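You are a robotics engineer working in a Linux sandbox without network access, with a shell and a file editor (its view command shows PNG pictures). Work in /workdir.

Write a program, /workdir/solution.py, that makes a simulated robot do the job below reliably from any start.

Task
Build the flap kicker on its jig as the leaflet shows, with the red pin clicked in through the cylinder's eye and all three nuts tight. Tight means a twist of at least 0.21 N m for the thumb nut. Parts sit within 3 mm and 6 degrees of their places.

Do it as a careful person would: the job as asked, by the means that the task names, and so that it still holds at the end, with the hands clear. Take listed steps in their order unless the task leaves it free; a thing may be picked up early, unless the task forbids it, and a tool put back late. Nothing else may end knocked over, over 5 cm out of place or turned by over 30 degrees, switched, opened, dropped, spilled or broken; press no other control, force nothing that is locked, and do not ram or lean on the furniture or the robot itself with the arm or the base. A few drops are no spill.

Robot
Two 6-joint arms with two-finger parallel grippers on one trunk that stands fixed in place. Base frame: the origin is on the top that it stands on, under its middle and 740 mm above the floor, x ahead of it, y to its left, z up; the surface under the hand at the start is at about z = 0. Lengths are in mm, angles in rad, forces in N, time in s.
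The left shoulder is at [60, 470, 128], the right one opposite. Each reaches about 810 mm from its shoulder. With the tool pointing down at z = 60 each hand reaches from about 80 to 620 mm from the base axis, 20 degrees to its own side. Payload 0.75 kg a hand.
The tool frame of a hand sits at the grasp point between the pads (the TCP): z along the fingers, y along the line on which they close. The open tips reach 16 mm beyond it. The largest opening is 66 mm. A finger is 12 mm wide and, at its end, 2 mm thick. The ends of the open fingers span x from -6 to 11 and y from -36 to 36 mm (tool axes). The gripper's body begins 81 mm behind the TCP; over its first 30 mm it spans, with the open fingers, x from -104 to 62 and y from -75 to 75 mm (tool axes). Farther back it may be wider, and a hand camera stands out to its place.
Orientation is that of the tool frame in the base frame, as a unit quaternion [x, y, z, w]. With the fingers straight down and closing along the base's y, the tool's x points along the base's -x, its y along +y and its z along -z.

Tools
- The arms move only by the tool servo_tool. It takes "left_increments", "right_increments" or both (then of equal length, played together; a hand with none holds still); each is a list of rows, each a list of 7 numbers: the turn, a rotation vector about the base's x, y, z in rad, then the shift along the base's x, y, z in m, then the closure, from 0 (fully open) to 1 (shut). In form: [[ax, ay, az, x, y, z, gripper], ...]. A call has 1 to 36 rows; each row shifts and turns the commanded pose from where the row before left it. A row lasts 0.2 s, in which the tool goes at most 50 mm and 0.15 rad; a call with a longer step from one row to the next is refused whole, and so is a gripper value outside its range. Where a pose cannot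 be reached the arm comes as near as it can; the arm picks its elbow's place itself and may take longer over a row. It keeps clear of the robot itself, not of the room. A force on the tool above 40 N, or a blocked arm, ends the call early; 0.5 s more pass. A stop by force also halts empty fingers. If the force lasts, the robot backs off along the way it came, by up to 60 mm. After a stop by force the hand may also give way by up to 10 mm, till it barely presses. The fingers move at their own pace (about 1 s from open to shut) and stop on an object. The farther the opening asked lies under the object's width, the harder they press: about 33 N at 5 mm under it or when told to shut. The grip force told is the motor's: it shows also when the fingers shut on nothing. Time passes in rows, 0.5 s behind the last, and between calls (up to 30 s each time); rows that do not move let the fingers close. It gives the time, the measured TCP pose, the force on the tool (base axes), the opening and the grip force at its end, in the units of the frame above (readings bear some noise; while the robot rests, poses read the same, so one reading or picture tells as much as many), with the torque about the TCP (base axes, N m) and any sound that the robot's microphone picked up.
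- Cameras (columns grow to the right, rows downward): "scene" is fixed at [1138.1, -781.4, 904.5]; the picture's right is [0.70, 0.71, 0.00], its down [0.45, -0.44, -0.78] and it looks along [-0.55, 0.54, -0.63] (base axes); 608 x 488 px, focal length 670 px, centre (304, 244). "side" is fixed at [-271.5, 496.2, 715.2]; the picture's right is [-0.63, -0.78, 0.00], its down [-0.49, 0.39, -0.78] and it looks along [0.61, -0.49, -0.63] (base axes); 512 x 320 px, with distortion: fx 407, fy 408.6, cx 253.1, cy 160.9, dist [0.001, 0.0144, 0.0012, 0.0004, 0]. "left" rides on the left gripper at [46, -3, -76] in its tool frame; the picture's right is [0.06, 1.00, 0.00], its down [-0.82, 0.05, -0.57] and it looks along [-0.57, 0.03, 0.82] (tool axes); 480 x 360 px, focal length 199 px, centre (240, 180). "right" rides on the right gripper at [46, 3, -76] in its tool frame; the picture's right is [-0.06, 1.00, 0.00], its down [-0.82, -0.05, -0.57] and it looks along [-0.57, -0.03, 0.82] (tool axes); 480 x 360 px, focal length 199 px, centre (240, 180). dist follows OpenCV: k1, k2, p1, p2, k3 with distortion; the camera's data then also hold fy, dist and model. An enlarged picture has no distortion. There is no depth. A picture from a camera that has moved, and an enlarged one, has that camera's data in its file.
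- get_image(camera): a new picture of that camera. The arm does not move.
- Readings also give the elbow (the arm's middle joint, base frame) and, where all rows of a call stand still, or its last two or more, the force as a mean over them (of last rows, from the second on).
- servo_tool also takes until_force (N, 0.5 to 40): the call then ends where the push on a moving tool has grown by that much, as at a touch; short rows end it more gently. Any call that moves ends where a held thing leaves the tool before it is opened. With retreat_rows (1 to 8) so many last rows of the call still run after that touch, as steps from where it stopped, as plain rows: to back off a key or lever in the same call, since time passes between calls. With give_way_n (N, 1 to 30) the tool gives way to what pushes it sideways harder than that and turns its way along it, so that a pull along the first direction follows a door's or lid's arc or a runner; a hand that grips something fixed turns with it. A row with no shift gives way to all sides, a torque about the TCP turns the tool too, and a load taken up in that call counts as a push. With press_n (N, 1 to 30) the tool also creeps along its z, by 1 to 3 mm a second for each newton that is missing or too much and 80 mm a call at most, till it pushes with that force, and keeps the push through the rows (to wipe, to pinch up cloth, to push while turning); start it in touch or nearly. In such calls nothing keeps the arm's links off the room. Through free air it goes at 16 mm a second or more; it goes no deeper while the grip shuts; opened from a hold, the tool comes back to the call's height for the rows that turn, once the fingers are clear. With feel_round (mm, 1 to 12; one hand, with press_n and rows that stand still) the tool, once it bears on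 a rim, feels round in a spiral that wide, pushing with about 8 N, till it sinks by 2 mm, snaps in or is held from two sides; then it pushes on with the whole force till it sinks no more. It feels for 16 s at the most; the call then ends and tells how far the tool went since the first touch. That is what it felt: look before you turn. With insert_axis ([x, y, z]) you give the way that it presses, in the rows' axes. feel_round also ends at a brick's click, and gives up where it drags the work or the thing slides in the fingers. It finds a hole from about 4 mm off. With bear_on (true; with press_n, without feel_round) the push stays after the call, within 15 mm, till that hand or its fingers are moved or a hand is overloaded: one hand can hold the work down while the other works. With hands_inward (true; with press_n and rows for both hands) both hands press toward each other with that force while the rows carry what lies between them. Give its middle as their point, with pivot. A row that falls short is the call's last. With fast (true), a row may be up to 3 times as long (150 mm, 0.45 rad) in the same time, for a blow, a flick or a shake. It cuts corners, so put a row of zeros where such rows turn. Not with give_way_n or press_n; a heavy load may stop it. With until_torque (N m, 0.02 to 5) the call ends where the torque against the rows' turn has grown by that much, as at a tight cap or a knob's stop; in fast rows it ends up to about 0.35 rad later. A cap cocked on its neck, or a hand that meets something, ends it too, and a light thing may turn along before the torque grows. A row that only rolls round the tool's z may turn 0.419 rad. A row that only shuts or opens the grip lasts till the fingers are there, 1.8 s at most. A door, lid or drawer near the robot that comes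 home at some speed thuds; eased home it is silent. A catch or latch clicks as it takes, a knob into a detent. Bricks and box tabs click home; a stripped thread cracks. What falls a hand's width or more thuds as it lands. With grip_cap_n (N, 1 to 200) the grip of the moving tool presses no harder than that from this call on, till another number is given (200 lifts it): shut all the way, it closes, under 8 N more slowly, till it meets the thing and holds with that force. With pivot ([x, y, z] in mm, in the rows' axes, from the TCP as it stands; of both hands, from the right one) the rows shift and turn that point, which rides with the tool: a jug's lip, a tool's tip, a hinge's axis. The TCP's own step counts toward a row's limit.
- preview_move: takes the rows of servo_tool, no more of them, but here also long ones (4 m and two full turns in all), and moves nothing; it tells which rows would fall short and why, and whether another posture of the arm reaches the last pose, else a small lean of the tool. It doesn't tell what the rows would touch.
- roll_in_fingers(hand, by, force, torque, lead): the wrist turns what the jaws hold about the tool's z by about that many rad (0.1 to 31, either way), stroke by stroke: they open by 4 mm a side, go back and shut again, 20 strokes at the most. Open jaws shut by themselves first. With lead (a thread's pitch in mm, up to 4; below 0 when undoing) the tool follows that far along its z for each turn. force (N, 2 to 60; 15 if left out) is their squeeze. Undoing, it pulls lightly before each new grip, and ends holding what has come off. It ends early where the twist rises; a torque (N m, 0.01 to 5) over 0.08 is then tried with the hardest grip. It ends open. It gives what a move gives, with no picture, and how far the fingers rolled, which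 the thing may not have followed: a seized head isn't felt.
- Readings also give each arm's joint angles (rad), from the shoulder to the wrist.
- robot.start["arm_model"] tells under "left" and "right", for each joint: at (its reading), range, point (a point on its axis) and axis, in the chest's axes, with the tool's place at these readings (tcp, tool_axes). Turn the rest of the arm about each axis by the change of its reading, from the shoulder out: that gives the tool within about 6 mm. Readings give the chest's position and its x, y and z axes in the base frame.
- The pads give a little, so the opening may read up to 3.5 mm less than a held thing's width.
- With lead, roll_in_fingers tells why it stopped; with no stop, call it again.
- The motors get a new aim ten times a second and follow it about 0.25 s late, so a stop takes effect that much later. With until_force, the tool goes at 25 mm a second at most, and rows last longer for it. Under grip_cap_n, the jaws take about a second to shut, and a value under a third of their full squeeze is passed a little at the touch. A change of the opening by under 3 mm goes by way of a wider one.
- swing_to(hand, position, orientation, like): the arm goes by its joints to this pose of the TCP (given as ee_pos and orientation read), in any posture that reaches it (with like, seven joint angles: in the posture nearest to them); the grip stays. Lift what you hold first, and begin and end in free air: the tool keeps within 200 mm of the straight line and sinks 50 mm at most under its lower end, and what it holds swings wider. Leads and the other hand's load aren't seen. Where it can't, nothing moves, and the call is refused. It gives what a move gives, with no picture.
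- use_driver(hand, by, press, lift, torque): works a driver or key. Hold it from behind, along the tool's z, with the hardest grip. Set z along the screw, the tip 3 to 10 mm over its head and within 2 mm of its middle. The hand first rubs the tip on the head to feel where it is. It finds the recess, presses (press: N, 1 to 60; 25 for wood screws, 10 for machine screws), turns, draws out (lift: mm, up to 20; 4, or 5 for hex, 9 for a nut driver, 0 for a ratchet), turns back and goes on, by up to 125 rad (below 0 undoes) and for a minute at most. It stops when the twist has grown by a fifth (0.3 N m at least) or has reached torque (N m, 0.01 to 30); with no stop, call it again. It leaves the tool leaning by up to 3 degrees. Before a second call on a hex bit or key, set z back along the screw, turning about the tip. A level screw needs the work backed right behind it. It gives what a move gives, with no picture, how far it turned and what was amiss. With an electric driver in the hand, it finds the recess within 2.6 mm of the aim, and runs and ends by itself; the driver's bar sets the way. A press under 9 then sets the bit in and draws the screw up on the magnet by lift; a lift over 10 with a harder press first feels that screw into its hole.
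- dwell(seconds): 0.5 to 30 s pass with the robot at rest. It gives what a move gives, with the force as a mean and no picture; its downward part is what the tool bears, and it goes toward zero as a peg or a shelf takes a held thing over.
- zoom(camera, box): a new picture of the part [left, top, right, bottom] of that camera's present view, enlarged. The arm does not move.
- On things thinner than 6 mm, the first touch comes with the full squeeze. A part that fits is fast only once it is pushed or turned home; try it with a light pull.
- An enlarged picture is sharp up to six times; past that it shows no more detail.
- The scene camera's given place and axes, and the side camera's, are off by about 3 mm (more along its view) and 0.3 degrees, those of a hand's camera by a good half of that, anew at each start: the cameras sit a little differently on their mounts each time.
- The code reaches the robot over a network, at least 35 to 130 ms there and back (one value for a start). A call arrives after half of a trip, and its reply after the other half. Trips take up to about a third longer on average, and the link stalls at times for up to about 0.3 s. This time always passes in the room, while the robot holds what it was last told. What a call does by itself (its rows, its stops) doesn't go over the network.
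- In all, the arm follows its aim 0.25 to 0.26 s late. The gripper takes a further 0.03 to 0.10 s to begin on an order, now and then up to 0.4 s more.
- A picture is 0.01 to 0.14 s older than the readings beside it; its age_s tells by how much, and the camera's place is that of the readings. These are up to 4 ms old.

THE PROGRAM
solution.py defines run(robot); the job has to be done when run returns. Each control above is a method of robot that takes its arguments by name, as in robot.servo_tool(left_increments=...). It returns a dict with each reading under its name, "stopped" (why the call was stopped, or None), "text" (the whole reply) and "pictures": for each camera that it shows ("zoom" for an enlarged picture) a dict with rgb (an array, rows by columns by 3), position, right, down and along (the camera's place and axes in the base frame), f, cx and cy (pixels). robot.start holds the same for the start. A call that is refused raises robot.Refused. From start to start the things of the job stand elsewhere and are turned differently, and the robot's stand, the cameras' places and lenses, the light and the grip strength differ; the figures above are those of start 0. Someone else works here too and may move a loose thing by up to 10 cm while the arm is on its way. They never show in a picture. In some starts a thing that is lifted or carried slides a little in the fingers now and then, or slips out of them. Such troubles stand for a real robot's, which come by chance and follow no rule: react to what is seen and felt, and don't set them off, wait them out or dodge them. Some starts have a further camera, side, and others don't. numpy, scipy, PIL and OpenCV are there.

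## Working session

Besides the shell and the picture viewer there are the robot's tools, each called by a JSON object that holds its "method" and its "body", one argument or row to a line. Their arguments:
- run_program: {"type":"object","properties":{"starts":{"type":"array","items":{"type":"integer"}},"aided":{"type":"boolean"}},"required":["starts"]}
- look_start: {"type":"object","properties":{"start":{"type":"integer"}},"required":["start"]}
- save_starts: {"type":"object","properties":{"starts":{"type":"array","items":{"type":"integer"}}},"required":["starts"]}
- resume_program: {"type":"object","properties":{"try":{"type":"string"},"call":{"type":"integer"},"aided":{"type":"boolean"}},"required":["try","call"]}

Start 0 reads:
t: 0.0
left_ee_pos: [325.2, 137.5, 241.6]
left_orientation: [0.003, 1.0, 0.009, -0.007]
left_contact_force: [0.2, 0.6, 0.5]
left_ft_torque: [-0.01, 0.02, 0.01]
left_gripper_width: 66.1
left_grasp_force: 0.0
left_joint angles: [0.897, 0.251, 0.0, 1.196, 0.002, 1.719, 0.89]
left_elbow: [143.7, 369.4, 405.7]
right_ee_pos: [319.4, -149.1, 242.0]
right_orientation: [-0.003, 1.0, -0.009, -0.007]
right_contact_force: [-1.5, 0.0, -0.2]
right_ft_torque: [-0.02, 0.0, 0.0]
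right_gripper_width: 65.9
right_grasp_force: 0.0
right_joint angles: [0.89, 0.202, 0.0, 1.262, 0.002, 1.7, 0.885]
right_elbow: [134.6, -378.9, 411.5]
chest position: [-0.0, -0.1, 127.9]
chest axes: [[1.0, -0.0002, 0.0], [0.0002, 1.0, 0.0], [0.0, 0.0, 1.0]]
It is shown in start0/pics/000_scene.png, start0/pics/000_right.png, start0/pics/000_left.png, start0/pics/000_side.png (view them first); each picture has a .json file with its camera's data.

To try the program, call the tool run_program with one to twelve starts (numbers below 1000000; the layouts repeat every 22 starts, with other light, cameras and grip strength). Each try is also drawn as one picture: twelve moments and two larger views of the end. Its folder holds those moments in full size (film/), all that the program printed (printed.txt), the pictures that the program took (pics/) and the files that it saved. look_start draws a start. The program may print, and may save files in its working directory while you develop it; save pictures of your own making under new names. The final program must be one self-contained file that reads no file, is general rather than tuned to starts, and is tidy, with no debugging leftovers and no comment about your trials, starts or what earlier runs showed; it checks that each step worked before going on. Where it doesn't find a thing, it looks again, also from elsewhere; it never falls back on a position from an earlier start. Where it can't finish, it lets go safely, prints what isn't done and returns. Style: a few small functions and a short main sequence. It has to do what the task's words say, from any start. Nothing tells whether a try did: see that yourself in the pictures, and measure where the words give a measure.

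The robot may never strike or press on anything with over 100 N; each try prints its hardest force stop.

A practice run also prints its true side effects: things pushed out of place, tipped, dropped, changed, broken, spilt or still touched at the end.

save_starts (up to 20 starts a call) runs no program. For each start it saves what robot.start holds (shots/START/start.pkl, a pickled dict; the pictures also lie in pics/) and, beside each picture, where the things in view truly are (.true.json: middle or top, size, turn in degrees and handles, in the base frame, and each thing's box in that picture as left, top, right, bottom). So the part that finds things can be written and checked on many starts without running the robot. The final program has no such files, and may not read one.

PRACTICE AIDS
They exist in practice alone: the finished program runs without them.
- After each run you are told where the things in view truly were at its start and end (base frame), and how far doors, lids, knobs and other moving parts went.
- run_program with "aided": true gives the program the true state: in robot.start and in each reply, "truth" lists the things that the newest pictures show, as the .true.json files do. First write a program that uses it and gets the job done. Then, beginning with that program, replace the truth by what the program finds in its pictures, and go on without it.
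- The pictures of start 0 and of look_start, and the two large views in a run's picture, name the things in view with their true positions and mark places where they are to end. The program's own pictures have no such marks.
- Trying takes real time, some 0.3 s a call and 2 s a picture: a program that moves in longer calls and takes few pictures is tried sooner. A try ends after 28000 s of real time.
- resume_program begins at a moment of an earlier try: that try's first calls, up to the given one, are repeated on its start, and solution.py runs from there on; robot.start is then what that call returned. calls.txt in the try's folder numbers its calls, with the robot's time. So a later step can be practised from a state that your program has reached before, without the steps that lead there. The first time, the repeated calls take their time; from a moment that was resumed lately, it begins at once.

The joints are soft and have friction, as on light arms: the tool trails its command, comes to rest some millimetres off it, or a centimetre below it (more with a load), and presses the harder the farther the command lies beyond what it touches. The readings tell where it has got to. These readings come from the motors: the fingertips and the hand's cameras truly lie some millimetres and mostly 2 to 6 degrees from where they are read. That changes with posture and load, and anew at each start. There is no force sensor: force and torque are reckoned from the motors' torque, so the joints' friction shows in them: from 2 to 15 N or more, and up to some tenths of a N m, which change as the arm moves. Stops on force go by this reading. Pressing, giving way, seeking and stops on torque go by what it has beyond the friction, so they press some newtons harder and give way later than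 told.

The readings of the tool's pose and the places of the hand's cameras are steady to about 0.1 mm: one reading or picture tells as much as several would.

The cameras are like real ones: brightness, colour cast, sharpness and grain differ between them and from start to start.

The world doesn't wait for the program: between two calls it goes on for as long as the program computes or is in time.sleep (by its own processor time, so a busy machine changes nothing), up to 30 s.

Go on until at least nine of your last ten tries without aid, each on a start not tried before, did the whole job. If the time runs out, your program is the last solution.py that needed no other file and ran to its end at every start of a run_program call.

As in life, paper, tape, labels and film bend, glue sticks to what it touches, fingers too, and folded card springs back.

```bash
cd /workdir; ls -laR . | head -50; cat start0/pics/*.json; nproc; free -g
```

```text
.:
total 16
drwxr-xr-x  4 agent agent 4096 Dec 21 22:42 .
drwxr-xr-x 22 root  root  4096 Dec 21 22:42 ..
drwxr-xr-x  2 agent agent 4096 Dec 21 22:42 pics
drwxr-xr-x  3 agent agent 4096 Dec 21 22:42 start0

./pics:
total 8
drwxr-xr-x 2 agent agent 4096 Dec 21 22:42 .
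drwxr-xr-x 4 agent agent 4096 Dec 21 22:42 ..

./start0:
total 12
drwxr-xr-x 3 agent agent 4096 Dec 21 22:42 .
drwxr-xr-x 4 agent agent 4096 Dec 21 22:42 ..
drwxr-xr-x 2 agent agent 4096 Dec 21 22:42 pics

./start0/pics:
total 1080
drwxr-xr-x 2 agent agent   4096 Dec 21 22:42 .
drwxr-xr-x 3 agent agent   4096 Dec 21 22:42 ..
-rw-r--r-- 1 agent agent    195 Jan  1  1970 000_left.json
-rw-r--r-- 1 agent agent 234731 Jan  1  1970 000_left.png
-rw-r--r-- 1 agent agent    197 Jan  1  1970 000_right.json
-rw-r--r-- 1 agent agent 221163 Jan  1  1970 000_right.png
-rw-r--r-- 1 agent agent    196 Jan  1  1970 000_scene.json
-rw-r--r-- 1 agent agent 381613 Jan  1  1970 000_scene.png
-rw-r--r-- 1 agent agent    272 Jan  1  1970 000_side.json
-rw-r--r-- 1 agent agent 236367 Jan  1  1970 000_side.png
{"position": [280.5, 134.2, 318.2], "right": [-0.0536, 0.9984, 0.0189], "down": [0.8248, 0.0337, 0.5644], "along": [0.5629, 0.0458, -0.8252], "f": 198.6, "cx": 240.0, "cy": 180.0, "age_s": 0.022}{"position": [273.0, -146.5, 317.8], "right": [0.0543, 0.9984, -0.017], "down": [0.8248, -0.0352, 0.5644], "along": [0.5628, -0.0447, -0.8253], "f": 198.6, "cx": 240.0, "cy": 180.0, "age_s": 0.033}{"position": [1138.1, -781.4, 904.5], "right": [0.7013, 0.7128, 0.0], "down": [0.4501, -0.4429, -0.7754], "along": [-0.5527, 0.5438, -0.6315], "f": 670.4, "cx": 304.0, "cy": 244.0, "age_s": 0.031}{"position": [-271.5, 496.2, 715.2], "right": [-0.6259, -0.7799, 0.0], "down": [-0.4899, 0.3932, -0.7781], "along": [0.6068, -0.487, -0.6282], "f": 407.0, "cx": 253.1, "cy": 160.9, "fy": 408.6, "dist": [0.001, 0.0144, 0.0012, 0.0004, 0], "model": "radial", "age_s": 0.039}2
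               total        used        free      shared  buff/cache   available
Mem:               3           0           3           0           0           3
Swap:              0           0           0
```

View /workdir/start0/pics/000_scene.png

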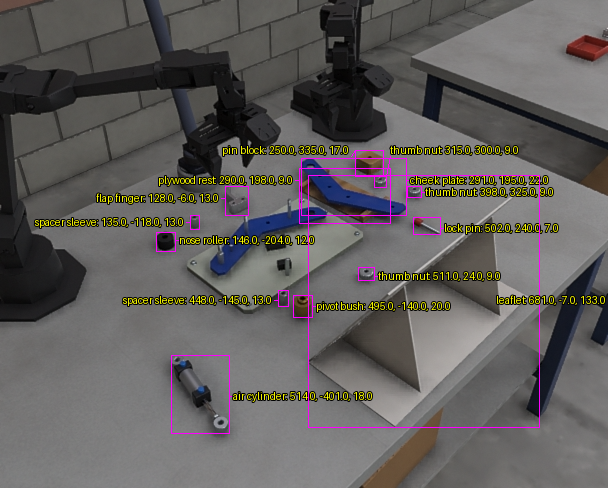

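View /workdir/start0/pics/000_right.png

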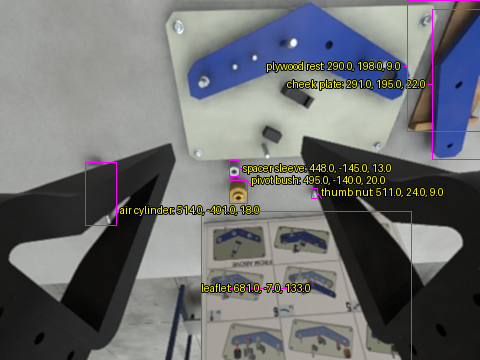

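View /workdir/start0/pics/000_left.png

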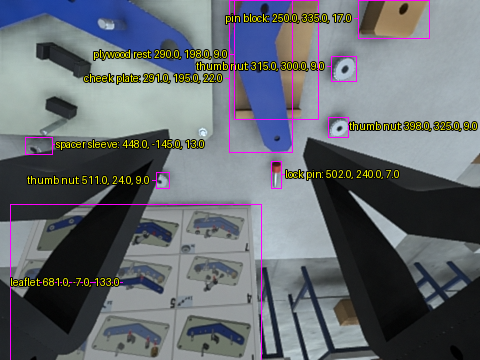

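View /workdir/start0/pics/000_side.png

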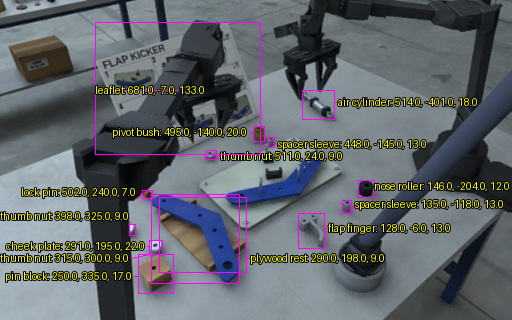

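{"method": "save_starts", "body": {
  "starts": [0,1,2,3,4,5,6,7,8,9,10,11,12,13,14,15,16,17,18,19]
}}

```text
shots/0: start.pkl, pics/000_scene.true.json, pics/000_right.true.json, pics/000_left.true.json, pics/000_side.true.json
shots/1: start.pkl, pics/000_scene.true.json, pics/000_right.true.json, pics/000_left.true.json, pics/000_side.true.json
shots/2: start.pkl, pics/000_scene.true.json, pics/000_right.true.json, pics/000_left.true.json, pics/000_side.true.json
shots/3: start.pkl, pics/000_scene.true.json, pics/000_right.true.json, pics/000_left.true.json, pics/000_side.true.json
shots/4: start.pkl, pics/000_scene.true.json, pics/000_right.true.json, pics/000_left.true.json, pics/000_side.true.json
shots/5: start.pkl, pics/000_scene.true.json, pics/000_right.true.json, pics/000_left.true.json, pics/000_side.true.json
shots/6: start.pkl, pics/000_scene.true.json, pics/000_right.true.json, pics/000_left.true.json, pics/000_side.true.json
shots/7: start.pkl, pics/000_scene.true.json, pics/000_right.true.json, pics/000_left.true.json, pics/000_side.true.json
shots/8: start.pkl, pics/000_scene.true.json, pics/000_right.true.json, pics/000_left.true.json, pics/000_side.true.json
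shots/9: start.pkl, pics/000_scene.true.json, pics/000_right.true.json, pics/000_left.true.json, pics/000_side.true.json
shots/10: start.pkl, pics/000_scene.true.json, pics/000_right.true.json, pics/000_left.true.json, pics/000_side.true.json
shots/11: start.pkl, pics/000_scene.true.json, pics/000_right.true.json, pics/000_left.true.json, pics/000_side.true.json
shots/12: start.pkl, pics/000_scene.true.json, pics/000_right.true.json, pics/000_left.true.json, pics/000_side.true.json
shots/13: start.pkl, pics/000_scene.true.json, pics/000_right.true.json, pics/000_left.true.json, pics/000_side.true.json
shots/14: start.pkl, pics/000_scene.true.json, pics/000_right.true.json, pics/000_left.true.json, pics/000_side.true.json
shots/15: start.pkl, pics/000_scene.true.json, pics/000_right.true.json, pics/000_left.true.json, pics/000_side.true.json
shots/16: start.pkl, pics/000_scene.true.json, pics/000_right.true.json, pics/000_left.true.json, pics/000_side.true.json
shots/17: start.pkl, pics/000_scene.true.json, pics/000_right.true.json, pics/000_left.true.json, pics/000_side.true.json
shots/18: start.pkl, pics/000_scene.true.json, pics/000_right.true.json, pics/000_left.true.json, pics/000_side.true.json
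shots/19: start.pkl, pics/000_scene.true.json, pics/000_right.true.json, pics/000_left.true.json, pics/000_side.true.json
```

```bash
cd /workdir; ls -R shots | head -30; cat shots/0/pics/*scene*.true.json; python3 -c "
import pickle
d=pickle.load(open('shots/0/start.pkl','rb'))
for k,v in d.items():
    if k=='pictures':
        for c,p in v.items(): print(c,{a:(b if a!='rgb' else b.shape) for a,b in p.items()})
    else: print(k,v)
"; python3 -V; pip list 2>/dev/null
```

```text
shots:
0
1
10
11
12
13
14
15
16
17
18
19
2
3
4
5
6
7
8
9

shots/0:
pics
start.pkl

shots/0/pics:
000_left.json
000_left.png
000_left.true.json
{"time_s": 0.0, "things": [{"name": "spacer sleeve", "centre": [448.0, -145.0, 13.0], "size": [19.0, 18.0, 26.0], "yaw": 173.0, "tilt": 0, "foot_top_z": [0.0, 26.0], "box": [278, 290, 288, 306]}, {"name": "spacer sleeve", "centre": [135.0, -118.0, 13.0], "size": [19.0, 18.0, 26.0], "yaw": -51.0, "tilt": 0, "foot_top_z": [0.0, 26.0], "box": [190, 215, 199, 229]}, {"name": "pivot bush", "centre": [495.0, -140.0, 20.0], "size": [34.0, 34.0, 40.0], "yaw": 172.0, "tilt": 0, "foot_top_z": [0.0, 40.0], "box": [293, 295, 312, 317]}, {"name": "flap finger", "centre": [128.0, -6.0, 13.0], "size": [44.0, 75.0, 25.0], "yaw": -96.0, "tilt": 0, "foot_top_z": [0.0, 25.0], "box": [225, 186, 248, 215]}, {"name": "nose roller", "centre": [146.0, -204.0, 12.0], "size": [36.0, 34.0, 25.0], "yaw": 41.0, "tilt": 0, "foot_top_z": [0.0, 25.0], "box": [156, 232, 175, 251]}, {"name": "air cylinder", "centre": [514.0, -401.0, 18.0], "size": [179.0, 28.0, 35.0], "yaw": 169.0, "tilt": 0, "foot_top_z": [0.0, 35.0], "box": [171, 355, 229, 433]}, {"name": "cheek plate", "centre": [291.0, 195.0, 22.0], "size": [300.0, 110.0, 8.0], "yaw": 4.0, "tilt": 0, "foot_top_z": [18.0, 26.0], "box":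 [301, 158, 406, 215]}, {"name": "lock pin", "centre": [502.0, 240.0, 7.0], "size": [18.0, 18.0, 62.0], "yaw": -80.0, "tilt": 83, "foot_top_z": [-7.0, 21.0], "box": [413, 217, 440, 234]}, {"name": "thumb nut", "centre": [511.0, 24.0, 9.0], "size": [29.0, 29.0, 17.0], "yaw": 174.0, "tilt": 0, "foot_top_z": [0.0, 17.0], "box": [358, 267, 374, 280]}, {"name": "thumb nut", "centre": [398.0, 325.0, 9.0], "size": [29.0, 29.0, 17.0], "yaw": -69.0, "tilt": 0, "foot_top_z": [0.0, 17.0], "box": [407, 186, 421, 197]}, {"name": "thumb nut", "centre": [315.0, 300.0, 9.0], "size": [29.0, 29.0, 17.0], "yaw": -60.0, "tilt": 0, "foot_top_z": [0.0, 17.0], "box": [374, 176, 386, 187]}, {"name": "plywood rest", "centre": [290.0, 198.0, 9.0], "size": [100.0, 192.0, 18.0], "yaw": -86.0, "tilt": 0, "foot_top_z": [0.0, 18.0], "box": [299, 168, 390, 223]}, {"name": "pin block", "centre": [250.0, 335.0, 17.0], "size": [50.0, 50.0, 34.0], "yaw": -90.0, "tilt": 0, "foot_top_z": [0.0, 34.0], "box": [355, 150, 383, 176]}, {"name": "leaflet", "centre": [681.0, -7.0, 133.0], "size": [420.0, 193.0, 265.0], "yaw": -89.0, "tilt": 0, "foot_top_z": [0.0, 265.0], "box": [308, 175, 539, 427]}]}stopped None
text t: 0.0
left_ee_pos: [325.2, 137.5, 241.6]
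left_orientation: [0.003, 1.0, 0.009, -0.007]
left_contact_force: [0.2, 0.6, 0.5]
left_ft_torque: [-0.01, 0.02, 0.01]
left_gripper_width: 66.1
left_grasp_force: 0.0
left_joint angles: [0.897, 0.251, 0.0, 1.196, 0.002, 1.719, 0.89]
left_elbow: [143.7, 369.4, 405.7]
right_ee_pos: [319.4, -149.1, 242.0]
right_orientation: [-0.003, 1.0, -0.009, -0.007]
right_contact_force: [-1.5, 0.0, -0.2]
right_ft_torque: [-0.02, 0.0, 0.0]
right_gripper_width: 65.9
right_grasp_force: 0.0
right_joint angles: [0.89, 0.202, 0.0, 1.262, 0.002, 1.7, 0.885]
right_elbow: [134.6, -378.9, 411.5]
chest position: [-0.0, -0.1, 127.9]
chest axes: [[1.0, -0.0002, 0.0], [0.0002, 1.0, 0.0], [0.0, 0.0, 1.0]]
t 0.0
left_ee_pos [325.2, 137.5, 241.6]
left_orientation [0.003, 1.0, 0.009, -0.007]
left_contact_force [0.2, 0.6, 0.5]
left_ft_torque [-0.01, 0.02, 0.01]
left_gripper_width 66.1
left_grasp_force 0.0
left_joint angles [0.897, 0.251, 0.0, 1.196, 0.002, 1.719, 0.89]
left_elbow [143.7, 369.4, 405.7]
right_ee_pos [319.4, -149.1, 242.0]
right_orientation [-0.003, 1.0, -0.009, -0.007]
right_contact_force [-1.5, 0.0, -0.2]
right_ft_torque [-0.02, 0.0, 0.0]
right_gripper_width 65.9
right_grasp_force 0.0
right_joint angles [0.89, 0.202, 0.0, 1.262, 0.002, 1.7, 0.885]
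right_elbow [134.6, -378.9, 411.5]
chest position [-0.0, -0.1, 127.9]
chest axes [[1.0, -0.0002, 0.0], [0.0002, 1.0, 0.0], [0.0, 0.0, 1.0]]
scene {'position': array([1138.1, -781.4,  904.5]), 'right': array([0.7013, 0.7128, 0.    ]), 'down': array([ 0.4501, -0.4429, -0.7754]), 'along': array([-0.5527,  0.5438, -0.6315]), 'f': 670.4, 'cx': 304.0, 'cy': 244.0, 'age_s': 0.031, 'rgb': (488, 608, 3)}
right {'position': array([ 273. , -146.5,  317.8]), 'right': array([ 0.0543,  0.9984, -0.017 ]), 'down': array([ 0.8248, -0.0352,  0.5644]), 'along': array([ 0.5628, -0.0447, -0.8253]), 'f': 198.6, 'cx': 240.0, 'cy': 180.0, 'age_s': 0.033, 'rgb': (360, 480, 3)}
left {'position': array([280.5, 134.2, 318.2]), 'right': array([-0.0536,  0.9984,  0.0189]), 'down': array([0.8248, 0.0337, 0.5644]), 'along': array([ 0.5629,  0.0458, -0.8252]), 'f': 198.6, 'cx': 240.0, 'cy': 180.0, 'age_s': 0.022, 'rgb': (360, 480, 3)}
side {'position': array([-271.5,  496.2,  715.2]), 'right': array([-0.6259, -0.7799,  0.    ]), 'down': array([-0.4899,  0.3932, -0.7781]), 'along': array([ 0.6068, -0.487 , -0.6282]), 'f': 407.0, 'cx': 253.1, 'cy': 160.9, 'fy': 408.6, 'dist': array([0.001 , 0.0144, 0.0012, 0.0004, 0.    ]), 'model': 'radial', 'age_s': 0.039, 'rgb': (320, 512, 3)}
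arm_model {'left': {'at': [0.89692, 0.25063, 0.0, 1.1952, 0.0014, 1.71863, 0.89064], 'range': [[-3.05433, 3.05433], [-1.81514, 1.22173], [0.0, 0.0], [0.03491, 3.10669], [-3.05433, 3.05433], [-1.8326, 2.19911], [-3.05433, 3.05433]], 'point': [[60.0, 470.0, -48.0], [60.0, 470.0, 0.0], [60.0, 470.0, 0.0], [142.4, 366.8, 275.9], [266.3, 211.7, 300.8], [328.2, 134.2, 313.2], [326.6, 136.0, 208.5]], 'axis': [[0.0, 0.0, -1.0], [0.7814, 0.6241, 0.0], [0.0, 0.0, 0.0], [0.7814, 0.6241, 0.0], [-0.6192, 0.7753, -0.1245], [0.7815, 0.6239, -0.0014], [0.0155, -0.0171, 0.9997]], 'slides': [False, False, False, False, False, False, False], 'tcp': [325.2, 137.6, 113.6], 'tool_axes': [[-0.9999, 0.0054, 0.0148], [0.0057, 0.9998, 0.017], [-0.0147, 0.0171, -0.9997]]}, 'right': {'at': [0.89082, 0.20298, 0.0, 1.26222, 0.00122, 1.69943, 0.88418], 'range': [[-3.05433, 3.05433], [-1.81514, 1.22173], [0.0, 0.0], [0.03491, 3.10669], [-3.05433, 3.05433], [-1.8326, 2.19911], [-3.05433, 3.05433]], 'point': [[60.0, -470.0, -48.0], [60.0, -470.0, 0.0], [60.0, -470.0, 0.0], [134.7, -377.6, 281.9], [259.8, -223.0, 303.0], [322.3, -145.7, 313.5], [320.7, -147.5, 208.8]], 'axis': [[0.0, 0.0, 1.0], [-0.7775, 0.6288, 0.0], [0.0, 0.0, 0.0], [-0.7775, 0.6288, 0.0], [0.6253, 0.7732, 0.1055], [-0.7776, 0.6287, 0.0012], [-0.0153, -0.0171, -0.9997]], 'slides': [False, False, False, False, False, False, False], 'tcp': [319.3, -149.1, 113.8], 'tool_axes': [[-0.9999, -0.0058, 0.0146], [-0.0061, 0.9998, -0.017], [-0.0145, -0.0171, -0.9997]]}}
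Python 3.13.15
```

```bash
cd /workdir; ls shots/0/pics; python3 -c "
import cv2,numpy,scipy,PIL;print(cv2.__version__,numpy.__version__,scipy.__version__,PIL.__version__)
import importlib
for m in ['matplotlib','sklearn','torch','numba','skimage','mujoco']:
    try: importlib.import_module(m); print(m,'yes')
    except Exception as e: print(m,'no')
"; which gcc g++ cc
python3 - <<'E'
import cv2,numpy as np
for k,rng in enumerate([range(0,6),range(6,12),range(12,18)]):
    ims=[cv2.imread(f'/workdir/shots/{i}/pics/000_scene.png') for i in rng]
    print([i.shape for i in ims])
    ims=[cv2.resize(i,(608,488)) for i in ims]
    cv2.imwrite(f'/tmp/m{k}.png',np.vstack([np.hstack(ims[:3]),np.hstack(ims[3:])]))
E
```

```text
000_left.json
000_left.png
000_left.true.json
000_right.json
000_right.png
000_right.true.json
000_scene.json
000_scene.png
000_scene.true.json
000_side.json
000_side.png
000_side.true.json
4.12.0 2.3.5 1.16.1 12.3.0
matplotlib no
sklearn no
torch no
numba no
skimage no
mujoco yes
[(488, 608, 3), (488, 608, 3), (488, 608, 3), (488, 608, 3), (488, 608, 3), (488, 608, 3)]
[(488, 608, 3), (488, 608, 3), (488, 608, 3), (488, 608, 3), (488, 608, 3), (488, 608, 3)]
[(488, 608, 3), (488, 608, 3), (488, 608, 3), (488, 608, 3), (488, 608, 3), (488, 608, 3)]which: no gcc in (/usr/local/sbin:/usr/local/bin:/usr/sbin:/usr/bin:/sbin:/bin)
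which: no g++ in (/usr/local/sbin:/usr/local/bin:/usr/sbin:/usr/bin:/sbin:/bin)
which: no cc in (/usr/local/sbin:/usr/local/bin:/usr/sbin:/usr/bin:/sbin:/bin)
```

View /tmp/m0.png

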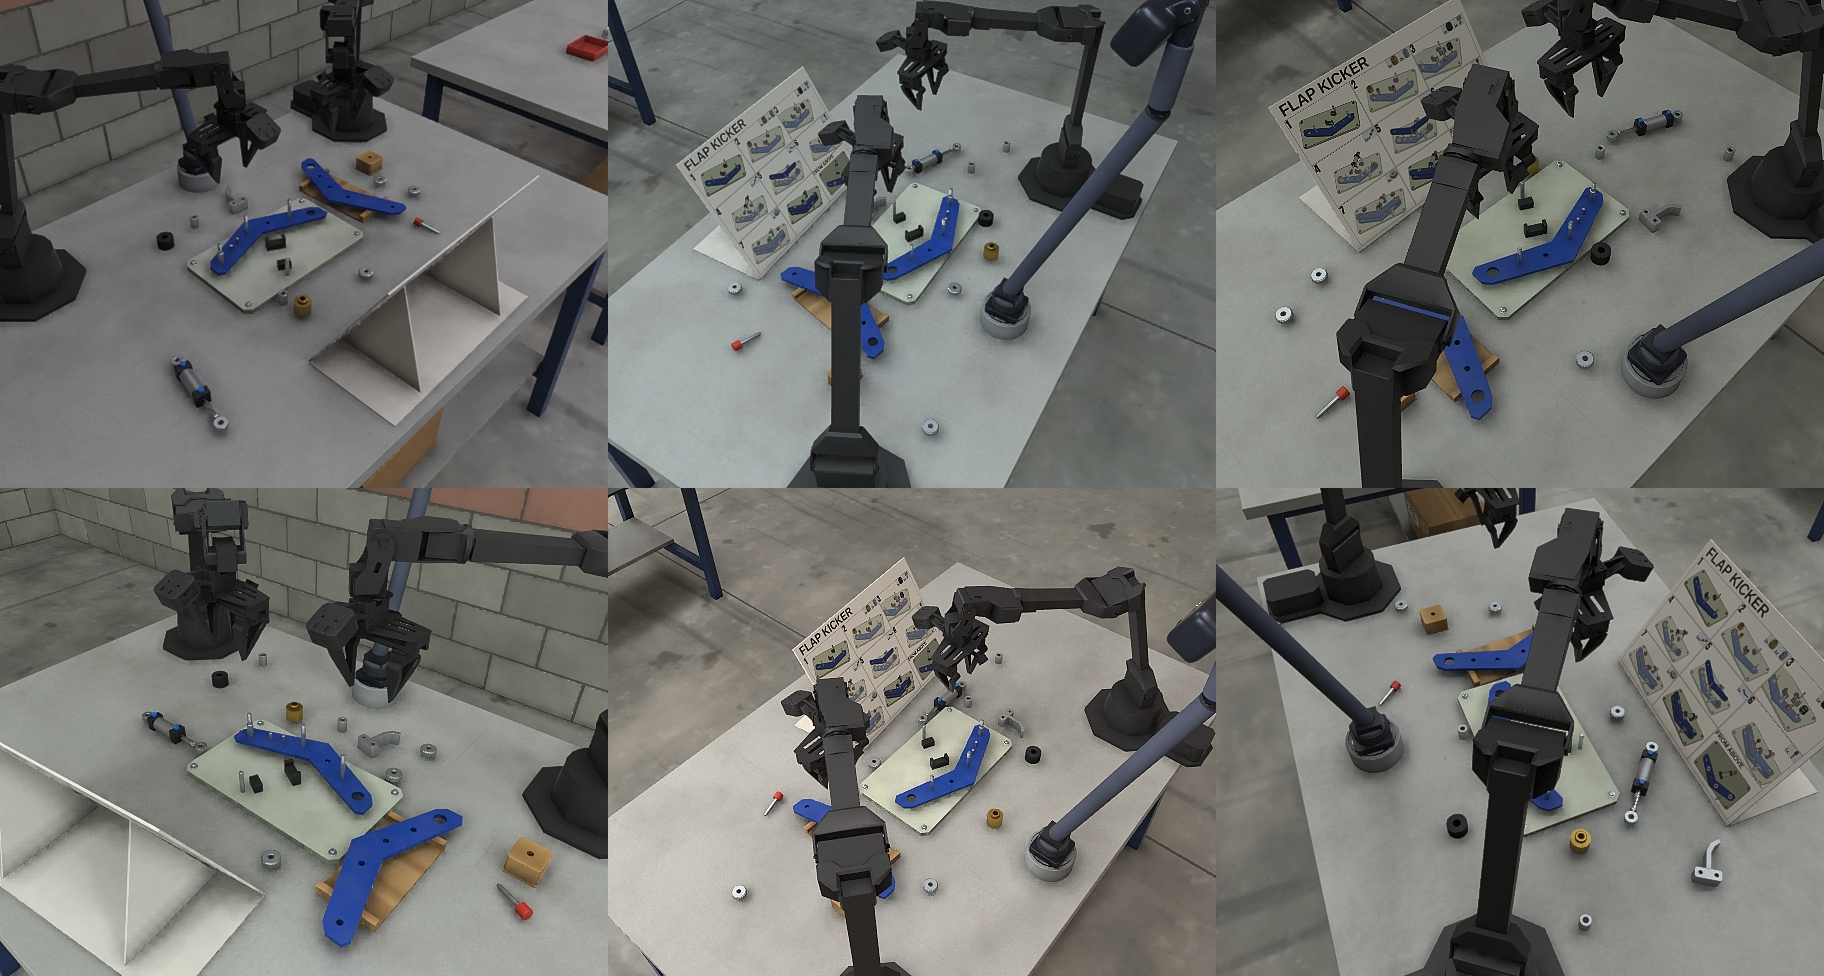

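```bash
cd /workdir; python3 - <<'E'
import json,glob,pickle
for i in range(20):
    th={}
    for f in sorted(glob.glob(f'shots/{i}/pics/*.true.json')):
        for t in json.load(open(f))['things']:
            th[(t['name'],tuple(t['centre']))]=t
    d=pickle.load(open(f'shots/{i}/start.pkl','rb'))
    print('==',i,list(d['pictures']),d['pictures']['scene']['position'],d['pictures']['scene']['f'],d['pictures']['left']['f'],d['pictures']['right']['f'],d['left_ee_pos'],d['right_ee_pos'],d['arm_model']['left']['point'][0])
    print('; '.join(f"{k[0].split()[-1]} {[int(x) for x in k[1]]} y{int(t['yaw'])}"+(f" t{t['tilt']}" if t['tilt'] else '') for k,t in sorted(th.items())))
E
cat > solution.py <<'E'
import numpy as np, cv2
def run(robot):
    s=robot.start
    r=robot.swing_to(hand="left",position=[200,330,300],orientation=[0,1,0,0])
    print(r['text'])
    r=robot.swing_to(hand="right",position=[200,-330,300],orientation=[0,1,0,0])
    print(r['text'])
    r=robot.get_image(camera="side")
    print(r['text'])
    r=robot.get_image(camera="scene")
    for b in ([90,20,270,160],):
        r=robot.zoom(camera="side",box=b); print(r['text'], r['pictures']['zoom']['rgb'].shape)
    from scipy.spatial.transform import Rotation as R
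    q=(R.from_rotvec([0,-0.6,0])*R.from_quat([0,1,0,0])).as_quat().tolist()
    r=robot.swing_to(hand="right",position=[470,0,200],orientation=q)
    print(r['text'])
    r=robot.get_image(camera="right")
    for y in (0,100,200):
        for x in (60,180,300):
            r=robot.zoom(camera="right",box=[x,y,x+140,y+120])
    print(r['text'])
E
```

```text
== 0 ['scene', 'right', 'left', 'side'] [1138.1 -781.4  904.5] 670.4 198.6 198.6 [325.2, 137.5, 241.6] [319.4, -149.1, 242.0] [60.0, 470.0, -48.0]
cylinder [514, -401, 18] y169; plate [291, 195, 22] y4; finger [128, -6, 13] y-96; leaflet [681, -7, 133] y-89; pin [502, 240, 7] y-80 t83; roller [146, -204, 12] y41; block [250, 335, 17] y-90; bush [495, -140, 20] y172; rest [290, 198, 9] y-86; sleeve [135, -118, 13] y-51; sleeve [448, -145, 13] y173; nut [315, 300, 9] y-60; nut [398, 325, 9] y-69; nut [511, 24, 9] y174
== 1 ['scene', 'right', 'left', 'side'] [-245.8  786.1 1065.9] 637.9 198.6 198.6 [286.5, 30.6, 240.3] [368.1, -304.9, 243.1] [60.0, 470.0, -48.0]
cylinder [379, -374, 18] y67; plate [307, 147, 22] y-13; finger [416, -137, 13] y-3; leaflet [604, -31, 133] y-88; pin [419, 314, 7] y158 t83; roller [162, -242, 12] y-23; block [200, 285, 17] y-90; bush [102, -145, 20] y-73; rest [307, 150, 9] y-103; sleeve [237, -518, 13] y-155; sleeve [277, -392, 13] y-18; nut [9, 292, 9] y20; nut [123, -14, 9] y49; nut [527, 226, 9] y-133
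== 2 ['scene', 'right', 'left', 'side'] [-178.   461.8  990.3] 647.7 198.6 198.6 [275.0, 88.2, 276.8] [324.5, -139.0, 280.7] [60.0, 470.0, -48.0]
cylinder [367, -416, 18] y-111; plate [276, 221, 22] y2; finger [194, -257, 13] y-8; leaflet [629, 7, 133] y-87; pin [310, 414, 7] y3 t83; roller [210, -104, 12] y32; block [250, 335, 17] y-90; bush [450, -157, 20] y83; rest [276, 224, 9] y-88; sleeve [196, -478, 13] y-4; sleeve [382, -291, 13] y121; nut [85, 70, 9] y142; nut [497, 384, 9] y-30; nut [524, 295, 9] y-15
== 3 ['scene', 'right', 'left', 'side'] [873.6 534.3 652.2] 563.0 198.6 198.6 [304.1, 180.5, 242.3] [344.4, -70.2, 240.6] [60.0, 470.0, -48.0]
cylinder [373, -212, 18] y-90; plate [386, 273, 22] y0; finger [142, 105, 13] y-104; leaflet [651, -22, 133] y-83; pin [319, 444, 7] y152 t83; roller [181, -288, 12] y-143; block [250, 435, 17] y-90; bush [181, -73, 20] y18; rest [386, 276, 9] y-90; sleeve [58, -276, 13] y93; sleeve [146, 21, 13] y-172; nut [107, 189, 9] y-151; nut [206, 178, 9] y-29; nut [483, 142, 9] y161
== 4 ['scene', 'right', 'left', 'side'] [-260.   740.5 1204.9] 670.4 198.6 198.6 [348.2, 231.3, 242.6] [330.4, -121.6, 241.5] [60.0, 470.0, -48.0]
cylinder [445, -216, 18] y-91; plate [341, 225, 22] y-5; finger [264, -270, 13] y-93; leaflet [608, -151, 133] y-84; pin [543, 267, 7] y15 t83; roller [176, -213, 12] y-48; block [250, 335, 17] y-90; bush [140, -4, 20] y66; rest [341, 228, 9] y-95; sleeve [396, -258, 13] y-129; sleeve [430, -441, 13] y-133; nut [148, 204, 9] y85; nut [431, 457, 9] y51; nut [447, 38, 9] y-45
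== 5 ['scene', 'right', 'left', 'side'] [  18.7 -677.9  925.2] 587.4 198.6 198.6 [304.7, 180.0, 289.5] [336.9, -103.4, 267.8] [60.0, 470.0, -48.0]
cylinder [427, -253, 18] y48; plate [316, 131, 22] y4; finger [454, -426, 13] y147; leaflet [623, -173, 133] y-91; pin [55, 122, 7] y126 t83; roller [91, -213, 12] y-50; block [200, 285, 17] y-90; bush [272, -320, 20] y36; rest [315, 134, 9] y-86; sleeve [163, -28, 13] y-103; sleeve [223, -444, 13] y44; nut [145, 362, 9] y84; nut [341, 278, 9] y-163; nut [460, -94, 9] y157
== 6 ['scene', 'right', 'left', 'side'] [-383.5 -579.5 1261.5] 670.4 198.6 198.6 [320.3, 269.1, 272.1] [287.6, -14.5, 240.2] [60.0, 470.0, -48.0]
cylinder [479, -373, 18] y-156; plate [230, 268, 22] y22; finger [126, 24, 13] y23; leaflet [643, 57, 133] y-95; pin [347, 563, 7] y-170 t83; roller [210, -331, 12] y-147; block [250, 435, 17] y-90; bush [210, 37, 20] y-89; rest [229, 270, 9] y-68; sleeve [155, -48, 13] y-119; sleeve [214, -152, 13] y153; nut [428, 415, 9] y44; nut [474, 358, 9] y-7; nut [609, 374, 9] y-103
== 7 ['scene', 'right', 'left', 'side'] [ 918.2 -269.3  887.1] 531.2 198.6 198.6 [348.1, 55.4, 240.1] [312.8, -163.2, 242.6] [60.0, 470.0, -48.0]
cylinder [452, -458, 18] y-97; plate [279, 199, 22] y-6; finger [474, -246, 13] y-10; leaflet [621, 59, 133] y-87; pin [132, 335, 7] y37 t83; roller [291, -240, 12] y-53; block [250, 335, 17] y-90; bush [57, -263, 20] y104; rest [279, 202, 9] y-96; sleeve [197, -120, 13] y42; sleeve [366, -357, 13] y-29; nut [211, 63, 9] y0; nut [330, 358, 9] y-149; nut [522, 339, 9] y18
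== 8 ['scene', 'right', 'left', 'side'] [1146.7  666.5  880.9] 670.4 198.6 198.6 [275.0, 89.0, 282.5] [346.2, -234.0, 242.8] [60.0, 470.0, -48.0]
cylinder [190, -119, 18] y111; plate [239, 171, 22] y18; finger [458, -337, 13] y-102; leaflet [670, -95, 133] y-88; pin [496, 90, 7] y-146 t83; roller [71, -320, 12] y-155; block [250, 335, 17] y-90; bush [272, -431, 20] y23; rest [238, 173, 9] y-72; sleeve [372, -276, 13] y-113; sleeve [448, -152, 13] y-164; nut [149, 343, 9] y-109; nut [466, 271, 9] y-170; nut [619, 254, 9] y-95
== 9 ['scene', 'right', 'left', 'side'] [ -48.8 -496.5  888.4] 566.1 198.6 198.6 [291.6, 200.5, 270.8] [280.0, -66.8, 269.1] [60.0, 470.0, -48.0]
cylinder [284, -334, 18] y-4; plate [364, 189, 22] y5; finger [467, -156, 13] y9; leaflet [668, -73, 133] y-87; pin [458, 364, 7] y96 t83; roller [127, -297, 12] y70; block [250, 335, 17] y-90; bush [135, -92, 20] y-148; rest [363, 192, 9] y-85; sleeve [206, -203, 13] y16; sleeve [502, -48, 13] y-97; nut [71, 205, 9] y-51; nut [324, 359, 9] y-62; nut [379, 375, 9] y-26
== 10 ['scene', 'right', 'left', 'side'] [ 761.6 -595.7  694.2] 529.5 198.6 198.6 [309.6, 170.2, 242.6] [335.5, -106.5, 241.6] [60.0, 470.0, -48.0]
cylinder [377, -328, 18] y95; plate [234, 269, 22] y3; finger [165, -197, 13] y-33; leaflet [671, 77, 133] y-89; pin [359, 510, 7] y166 t83; roller [452, -32, 12] y146; block [250, 435, 17] y-90; bush [483, -205, 20] y100; rest [234, 272, 9] y-87; sleeve [101, 18, 13] y41; sleeve [237, -212, 13] y-172; nut [184, 42, 9] y93; nut [512, 125, 9] y5; nut [523, 10, 9] y145
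== 11 ['scene', 'right', 'left', 'side'] [-244.8  834.6 1022.4] 670.4 198.6 198.6 [307.9, 174.7, 290.8] [328.8, -128.9, 275.5] [60.0, 470.0, -48.0]
cylinder [190, -87, 18] y96; plate [335, 312, 22] y0; finger [456, -15, 13] y3; leaflet [652, 72, 133] y-90; pin [87, 199, 7] y-2 t83; roller [127, -118, 12] y6; block [250, 435, 17] y-90; bush [374, -283, 20] y17; rest [335, 315, 9] y-90; sleeve [301, -238, 13] y-108; sleeve [323, -182, 13] y-21; nut [214, 87, 9] y140; nut [429, 410, 9] y-66; nut [487, 172, 9] y-19
== 12 ['scene', 'right', 'left', 'side'] [ 915.4 -183.8  938.1] 570.5 198.6 198.6 [287.9, 206.7, 283.7] [284.0, -45.8, 265.9] [60.0, 470.0, -48.0]
cylinder [402, -329, 18] y4; plate [272, 305, 22] y13; finger [474, 118, 13] y-171; leaflet [662, 161, 133] y-96; pin [150, 151, 7] y-18 t83; roller [344, -400, 12] y15; block [250, 435, 17] y-90; bush [392, -171, 20] y-69; rest [271, 308, 9] y-77; sleeve [153, -80, 13] y159; sleeve [458, -175, 13] y-137; nut [271, 507, 9] y-12; nut [410, 538, 9] y40; nut [485, 403, 9] y105
== 13 ['scene', 'right', 'left', 'side'] [957.7 395.6 688.9] 516.8 198.6 198.6 [328.9, 129.0, 241.8] [304.9, -178.3, 242.4] [60.0, 470.0, -48.0]
cylinder [468, -194, 18] y106; plate [283, 206, 22] y-5; finger [480, -30, 13] y61; leaflet [649, -81, 133] y-93; pin [197, 83, 7] y-17 t83; roller [92, -84, 12] y-130; block [250, 335, 17] y-90; bush [165, -274, 20] y88; rest [283, 209, 9] y-95; sleeve [304, -267, 13] y-173; sleeve [355, -234, 13] y-3; nut [457, 329, 9] y-152; nut [463, 55, 9] y81; nut [621, 219, 9] y10
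== 14 ['scene', 'right', 'left', 'side'] [ -62.7 -686.   921.2] 548.4 198.6 198.6 [305.9, 178.2, 242.4] [331.4, -120.4, 241.4] [60.0, 470.0, -48.0]
cylinder [247, -467, 18] y-107; plate [352, 189, 22] y1; finger [473, -15, 13] y6; leaflet [637, 65, 133] y-88; pin [159, 314, 7] y-79 t83; roller [50, -119, 12] y-133; block [250, 335, 17] y-90; bush [490, -356, 20] y87; rest [352, 192, 9] y-89; sleeve [115, -248, 13] y157; sleeve [416, -367, 13] y-174; nut [104, 213, 9] y13; nut [368, 366, 9] y-87; nut [383, 315, 9] y-30
== 15 ['scene', 'right', 'left', 'side'] [105.2 468.6 928.3] 521.9 198.6 198.6 [346.0, 66.6, 240.6] [312.1, -164.7, 241.8] [60.0, 470.0, -48.0]
cylinder [385, -397, 18] y-97; plate [395, 191, 22] y2; finger [470, -346, 13] y64; leaflet [671, -38, 133] y-88; pin [80, 142, 7] y-101 t83; roller [75, -212, 12] y-101; block [250, 335, 17] y-90; bush [260, -335, 20] y-110; rest [395, 194, 9] y-88; sleeve [190, -394, 13] y78; sleeve [207, -160, 13] y-170; nut [121, 32, 9] y-79; nut [351, 328, 9] y34; nut [479, 72, 9] y-163
== 16 ['scene', 'right', 'left', 'side'] [ 8.000e-01 -5.577e+02  9.401e+02] 570.9 198.6 198.6 [347.9, 59.9, 240.4] [285.2, -209.7, 295.8] [60.0, 470.0, -48.0]
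cylinder [434, -304, 18] y-121; plate [298, 130, 22] y-10; finger [429, -157, 13] y-123; leaflet [623, -46, 133] y-87; pin [364, 260, 7] y-162 t83; roller [251, -438, 12] y-4; block [200, 285, 17] y-90; bush [314, -402, 20] y-72; rest [299, 133, 9] y-100; sleeve [141, -116, 13] y109; sleeve [302, -287, 13] y12; nut [128, 251, 9] y142; nut [194, 359, 9] y43; nut [469, 297, 9] y142
== 17 ['scene', 'right', 'left', 'side'] [ 155.1 -856.9  670.3] 522.1 198.6 198.6 [317.9, 153.9, 242.0] [330.5, -121.4, 241.3] [60.0, 470.0, -48.0]
cylinder [436, -377, 18] y-156; plate [341, 186, 22] y3; finger [162, -252, 13] y4; leaflet [687, -62, 133] y-90; pin [330, 317, 7] y177 t83; roller [530, -266, 12] y147; block [250, 335, 17] y-90; bush [306, -364, 20] y149; rest [341, 189, 9] y-87; sleeve [210, -31, 13] y-18; sleeve [251, -465, 13] y90; nut [139, 25, 9] y-64; nut [510, 319, 9] y13; nut [597, 198, 9] y21
== 18 ['scene', 'right', 'left', 'side'] [ 767.9 -700.   728.1] 493.5 198.6 198.6 [345.0, 73.3, 240.7] [350.6, -226.4, 242.3] [60.0, 470.0, -48.0]
cylinder [361, -422, 18] y-80; plate [302, 106, 22] y2; finger [259, -491, 13] y-37; leaflet [629, -202, 133] y-88; pin [429, 310, 7] y-160 t83; roller [455, -391, 12] y-36; block [250, 235, 17] y-90; bush [193, -304, 20] y-26; rest [302, 109, 9] y-88; sleeve [127, -133, 13] y-154; sleeve [481, -482, 13] y9; nut [364, 202, 9] y-95; nut [366, 323, 9] y-2; nut [545, 268, 9] y176
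== 19 ['scene', 'right', 'left', 'side'] [1005.  -336.9 1087.8] 669.3 198.6 198.6 [318.2, 153.3, 241.6] [266.7, -110.2, 291.2] [60.0, 470.0, -48.0]
cylinder [210, -269, 18] y88; plate [308, 332, 22] y-1; finger [456, -118, 13] y0; leaflet [656, 15, 133] y-88; pin [126, 102, 7] y138 t83; roller [493, -223, 12] y-97; block [250, 435, 17] y-90; bush [358, -187, 20] y73; rest [308, 335, 9] y-91; sleeve [262, -328, 13] y-12; sleeve [451, -295, 13] y115; nut [83, 182, 9] y100; nut [428, 236, 9] y-22; nut [480, 58, 9] y-52
```

{"method": "run_program", "body": {
  "starts": [0]
}}

```text
start 0: the program ran to its end; ended at 7 s after 16 calls; force stops 0; side effects: none; picture: runs/002_start0/film.png
truly, at the start (base frame, mm): spacer sleeve middle [448.0, -145.0, 13.0], turned 173.0 degrees; spacer sleeve middle [135.0, -118.0, 13.0], turned -51.0 degrees; pivot bush middle [495.0, -140.0, 20.0], turned 172.0 degrees; flap finger middle [128.0, -6.0, 13.0], turned -96.0 degrees; nose roller middle [146.0, -204.0, 12.0], turned 41.0 degrees; air cylinder middle [514.0, -401.0, 18.0], turned 169.0 degrees; cheek plate middle [291.0, 195.0, 22.0], turned 4.0 degrees; lock pin middle [502.0, 240.0, 7.0], turned -80.0 degrees; thumb nut middle [511.0, 24.0, 9.0], turned 174.0 degrees; thumb nut middle [398.0, 325.0, 9.0], turned -69.0 degrees; thumb nut middle [315.0, 300.0, 9.0], turned -60.0 degrees; plywood rest middle [290.0, 198.0, 9.0], turned -86.0 degrees; pin block middle [250.0, 335.0, 17.0], turned -90.0 degrees; leaflet middle [681.0, -7.0, 133.0], turned -89.0 degrees
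truly, at the end (base frame, mm): spacer sleeve middle [448.0, -145.0, 13.0], turned 173.0 degrees; spacer sleeve middle [135.0, -118.0, 13.0], turned -51.0 degrees; pivot bush middle [495.0, -140.0, 20.0], turned 172.0 degrees; flap finger middle [128.0, -6.0, 13.0], turned -96.0 degrees; nose roller middle [146.0, -204.0, 12.0], turned 41.0 degrees; air cylinder middle [514.0, -401.0, 18.0], turned 169.0 degrees; cheek plate middle [291.0, 195.0, 22.0], turned 4.0 degrees; lock pin middle [502.0, 240.0, 7.0], turned -80.0 degrees; thumb nut middle [511.0, 24.0, 9.0], turned 174.0 degrees; thumb nut middle [398.0, 325.0, 9.0], turned -69.0 degrees; thumb nut middle [315.0, 300.0, 9.0], turned -60.0 degrees; leaflet middle [681.0, -7.0, 133.0], turned -89.0 degrees; pin block middle [250.0, 335.0, 17.0], turned -90.0 degrees; plywood rest middle [290.0, 198.0, 9.0], turned -86.0 degrees
t: 1.7
left_ee_pos: [200.7, 327.4, 297.7]
left_orientation: [0.0, 1.0, 0.004, -0.004]
left_contact_force: [1.5, -3.2, 3.2]
left_ft_torque: [-0.12, -0.01, 0.08]
left_gripper_width: 66.1
left_grasp_force: 0.0
left_joint angles: [0.791, -0.485, 0.0, 1.799, 0.002, 1.84, 0.791]
left_elbow: [0.0, 532.8, 422.2]
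right_ee_pos: [320.1, -148.5, 241.6]
right_orientation: [-0.003, 1.0, -0.007, -0.006]
right_contact_force: [3.7, 3.4, 2.7]
right_ft_torque: [-0.04, 0.08, 0.03]
right_gripper_width: 65.9
right_grasp_force: 0.0
right_joint angles: [0.89, 0.202, 0.0, 1.264, 0.0, 1.695, 0.885]
right_elbow: [134.6, -378.9, 411.5]
chest position: [-0.0, -0.1, 127.9]
chest axes: [[1.0, 0.0, 0.0], [0.0, 1.0, 0.0], [0.0, 0.0, 1.0]]
t: 3.2
left_ee_pos: [200.5, 327.7, 297.3]
left_orientation: [0.0, 1.0, 0.004, -0.004]
left_contact_force: [1.6, -3.3, 3.0]
left_ft_torque: [-0.08, -0.07, 0.08]
left_gripper_width: 66.1
left_grasp_force: 0.0
left_joint angles: [0.791, -0.487, 0.0, 1.801, 0.002, 1.84, 0.791]
left_elbow: [-1.5, 529.9, 421.1]
right_ee_pos: [200.7, -327.7, 298.2]
right_orientation: [-0.001, 1.0, -0.003, -0.002]
right_contact_force: [2.4, 3.2, 2.6]
right_ft_torque: [0.07, -0.03, -0.09]
right_gripper_width: 65.9
right_grasp_force: 0.0
right_joint angles: [0.791, -0.489, 0.0, 1.799, 0.0, 1.838, 0.789]
right_elbow: [-2.3, -532.5, 422.7]
chest position: [-0.0, -0.1, 127.9]
chest axes: [[1.0, 0.0, 0.0], [0.0, 1.0, 0.0], [0.0, 0.0, 1.0]]
taken
2.29 times; it has an f, cx and cy of its own (320, 512, 3)
t: 6.7
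left_ee_pos: [200.5, 328.1, 296.9]
left_orientation: [0.0, 1.0, 0.004, -0.005]
left_contact_force: [0.9, -1.7, 2.3]
left_ft_torque: [-0.06, -0.04, 0.11]
left_gripper_width: 66.1
left_grasp_force: 0.0
left_joint angles: [0.791, -0.487, 0.0, 1.803, 0.002, 1.84, 0.789]
left_elbow: [-1.5, 529.9, 421.1]
right_ee_pos: [471.7, -0.7, 191.4]
right_orientation: [-0.001, 0.957, -0.005, 0.289]
right_contact_force: [1.2, 2.4, 1.4]
right_ft_torque: [-0.06, 0.09, 0.06]
right_gripper_width: 65.9
right_grasp_force: 0.0
right_joint angles: [1.002, 0.922, 0.0, 0.321, -0.49, 1.564, 0.918]
right_elbow: [205.2, -237.5, 261.9]
chest position: [-0.0, -0.1, 127.9]
chest axes: [[1.0, 0.0, 0.0], [0.0, 1.0, 0.0], [0.0, 0.0, 1.0]]
3.00 times; it has an f, cx and cy of its own
```

```bash
cd /workdir; ls runs/002_start0 runs/002_start0/*/; cat runs/002_start0/calls.txt
```

```text
runs/002_start0:
calls.txt
film
film.png
pics
printed.txt
solution.py

runs/002_start0/film/:
00_0s.png
01_0s.png
02_0s.png
03_3s.png
04_3s.png
05_3s.png
06_3s.png
07_3s.png
08_3s.png
09_7s.png
10_7s.png
11_7s.png

runs/002_start0/pics/:
000_left.json
000_left.png
000_right.json
000_right.png
000_scene.json
000_scene.png
000_side.json
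000_side.png
003_side.json
003_side.png
004_scene.json
004_scene.png
005_zoom.json
005_zoom.png
007_right.json
007_right.png
008_zoom.json
008_zoom.png
009_zoom.json
009_zoom.png
010_zoom.json
010_zoom.png
011_zoom.json
011_zoom.png
012_zoom.json
012_zoom.png
013_zoom.json
013_zoom.png
014_zoom.json
014_zoom.png
015_zoom.json
015_zoom.png
016_zoom.json
016_zoom.png
1 1.7 s swing_to
2 3.2 s swing_to
3 3.3 s get_image
4 3.4 s get_image
5 3.5 s zoom
6 6.7 s swing_to
7 6.8 s get_image
8 6.8 s zoom
9 6.9 s zoom
10 7.0 s zoom
11 7.1 s zoom
12 7.1 s zoom
13 7.2 s zoom
14 7.3 s zoom
15 7.3 s zoom
16 7.4 s zoom
```

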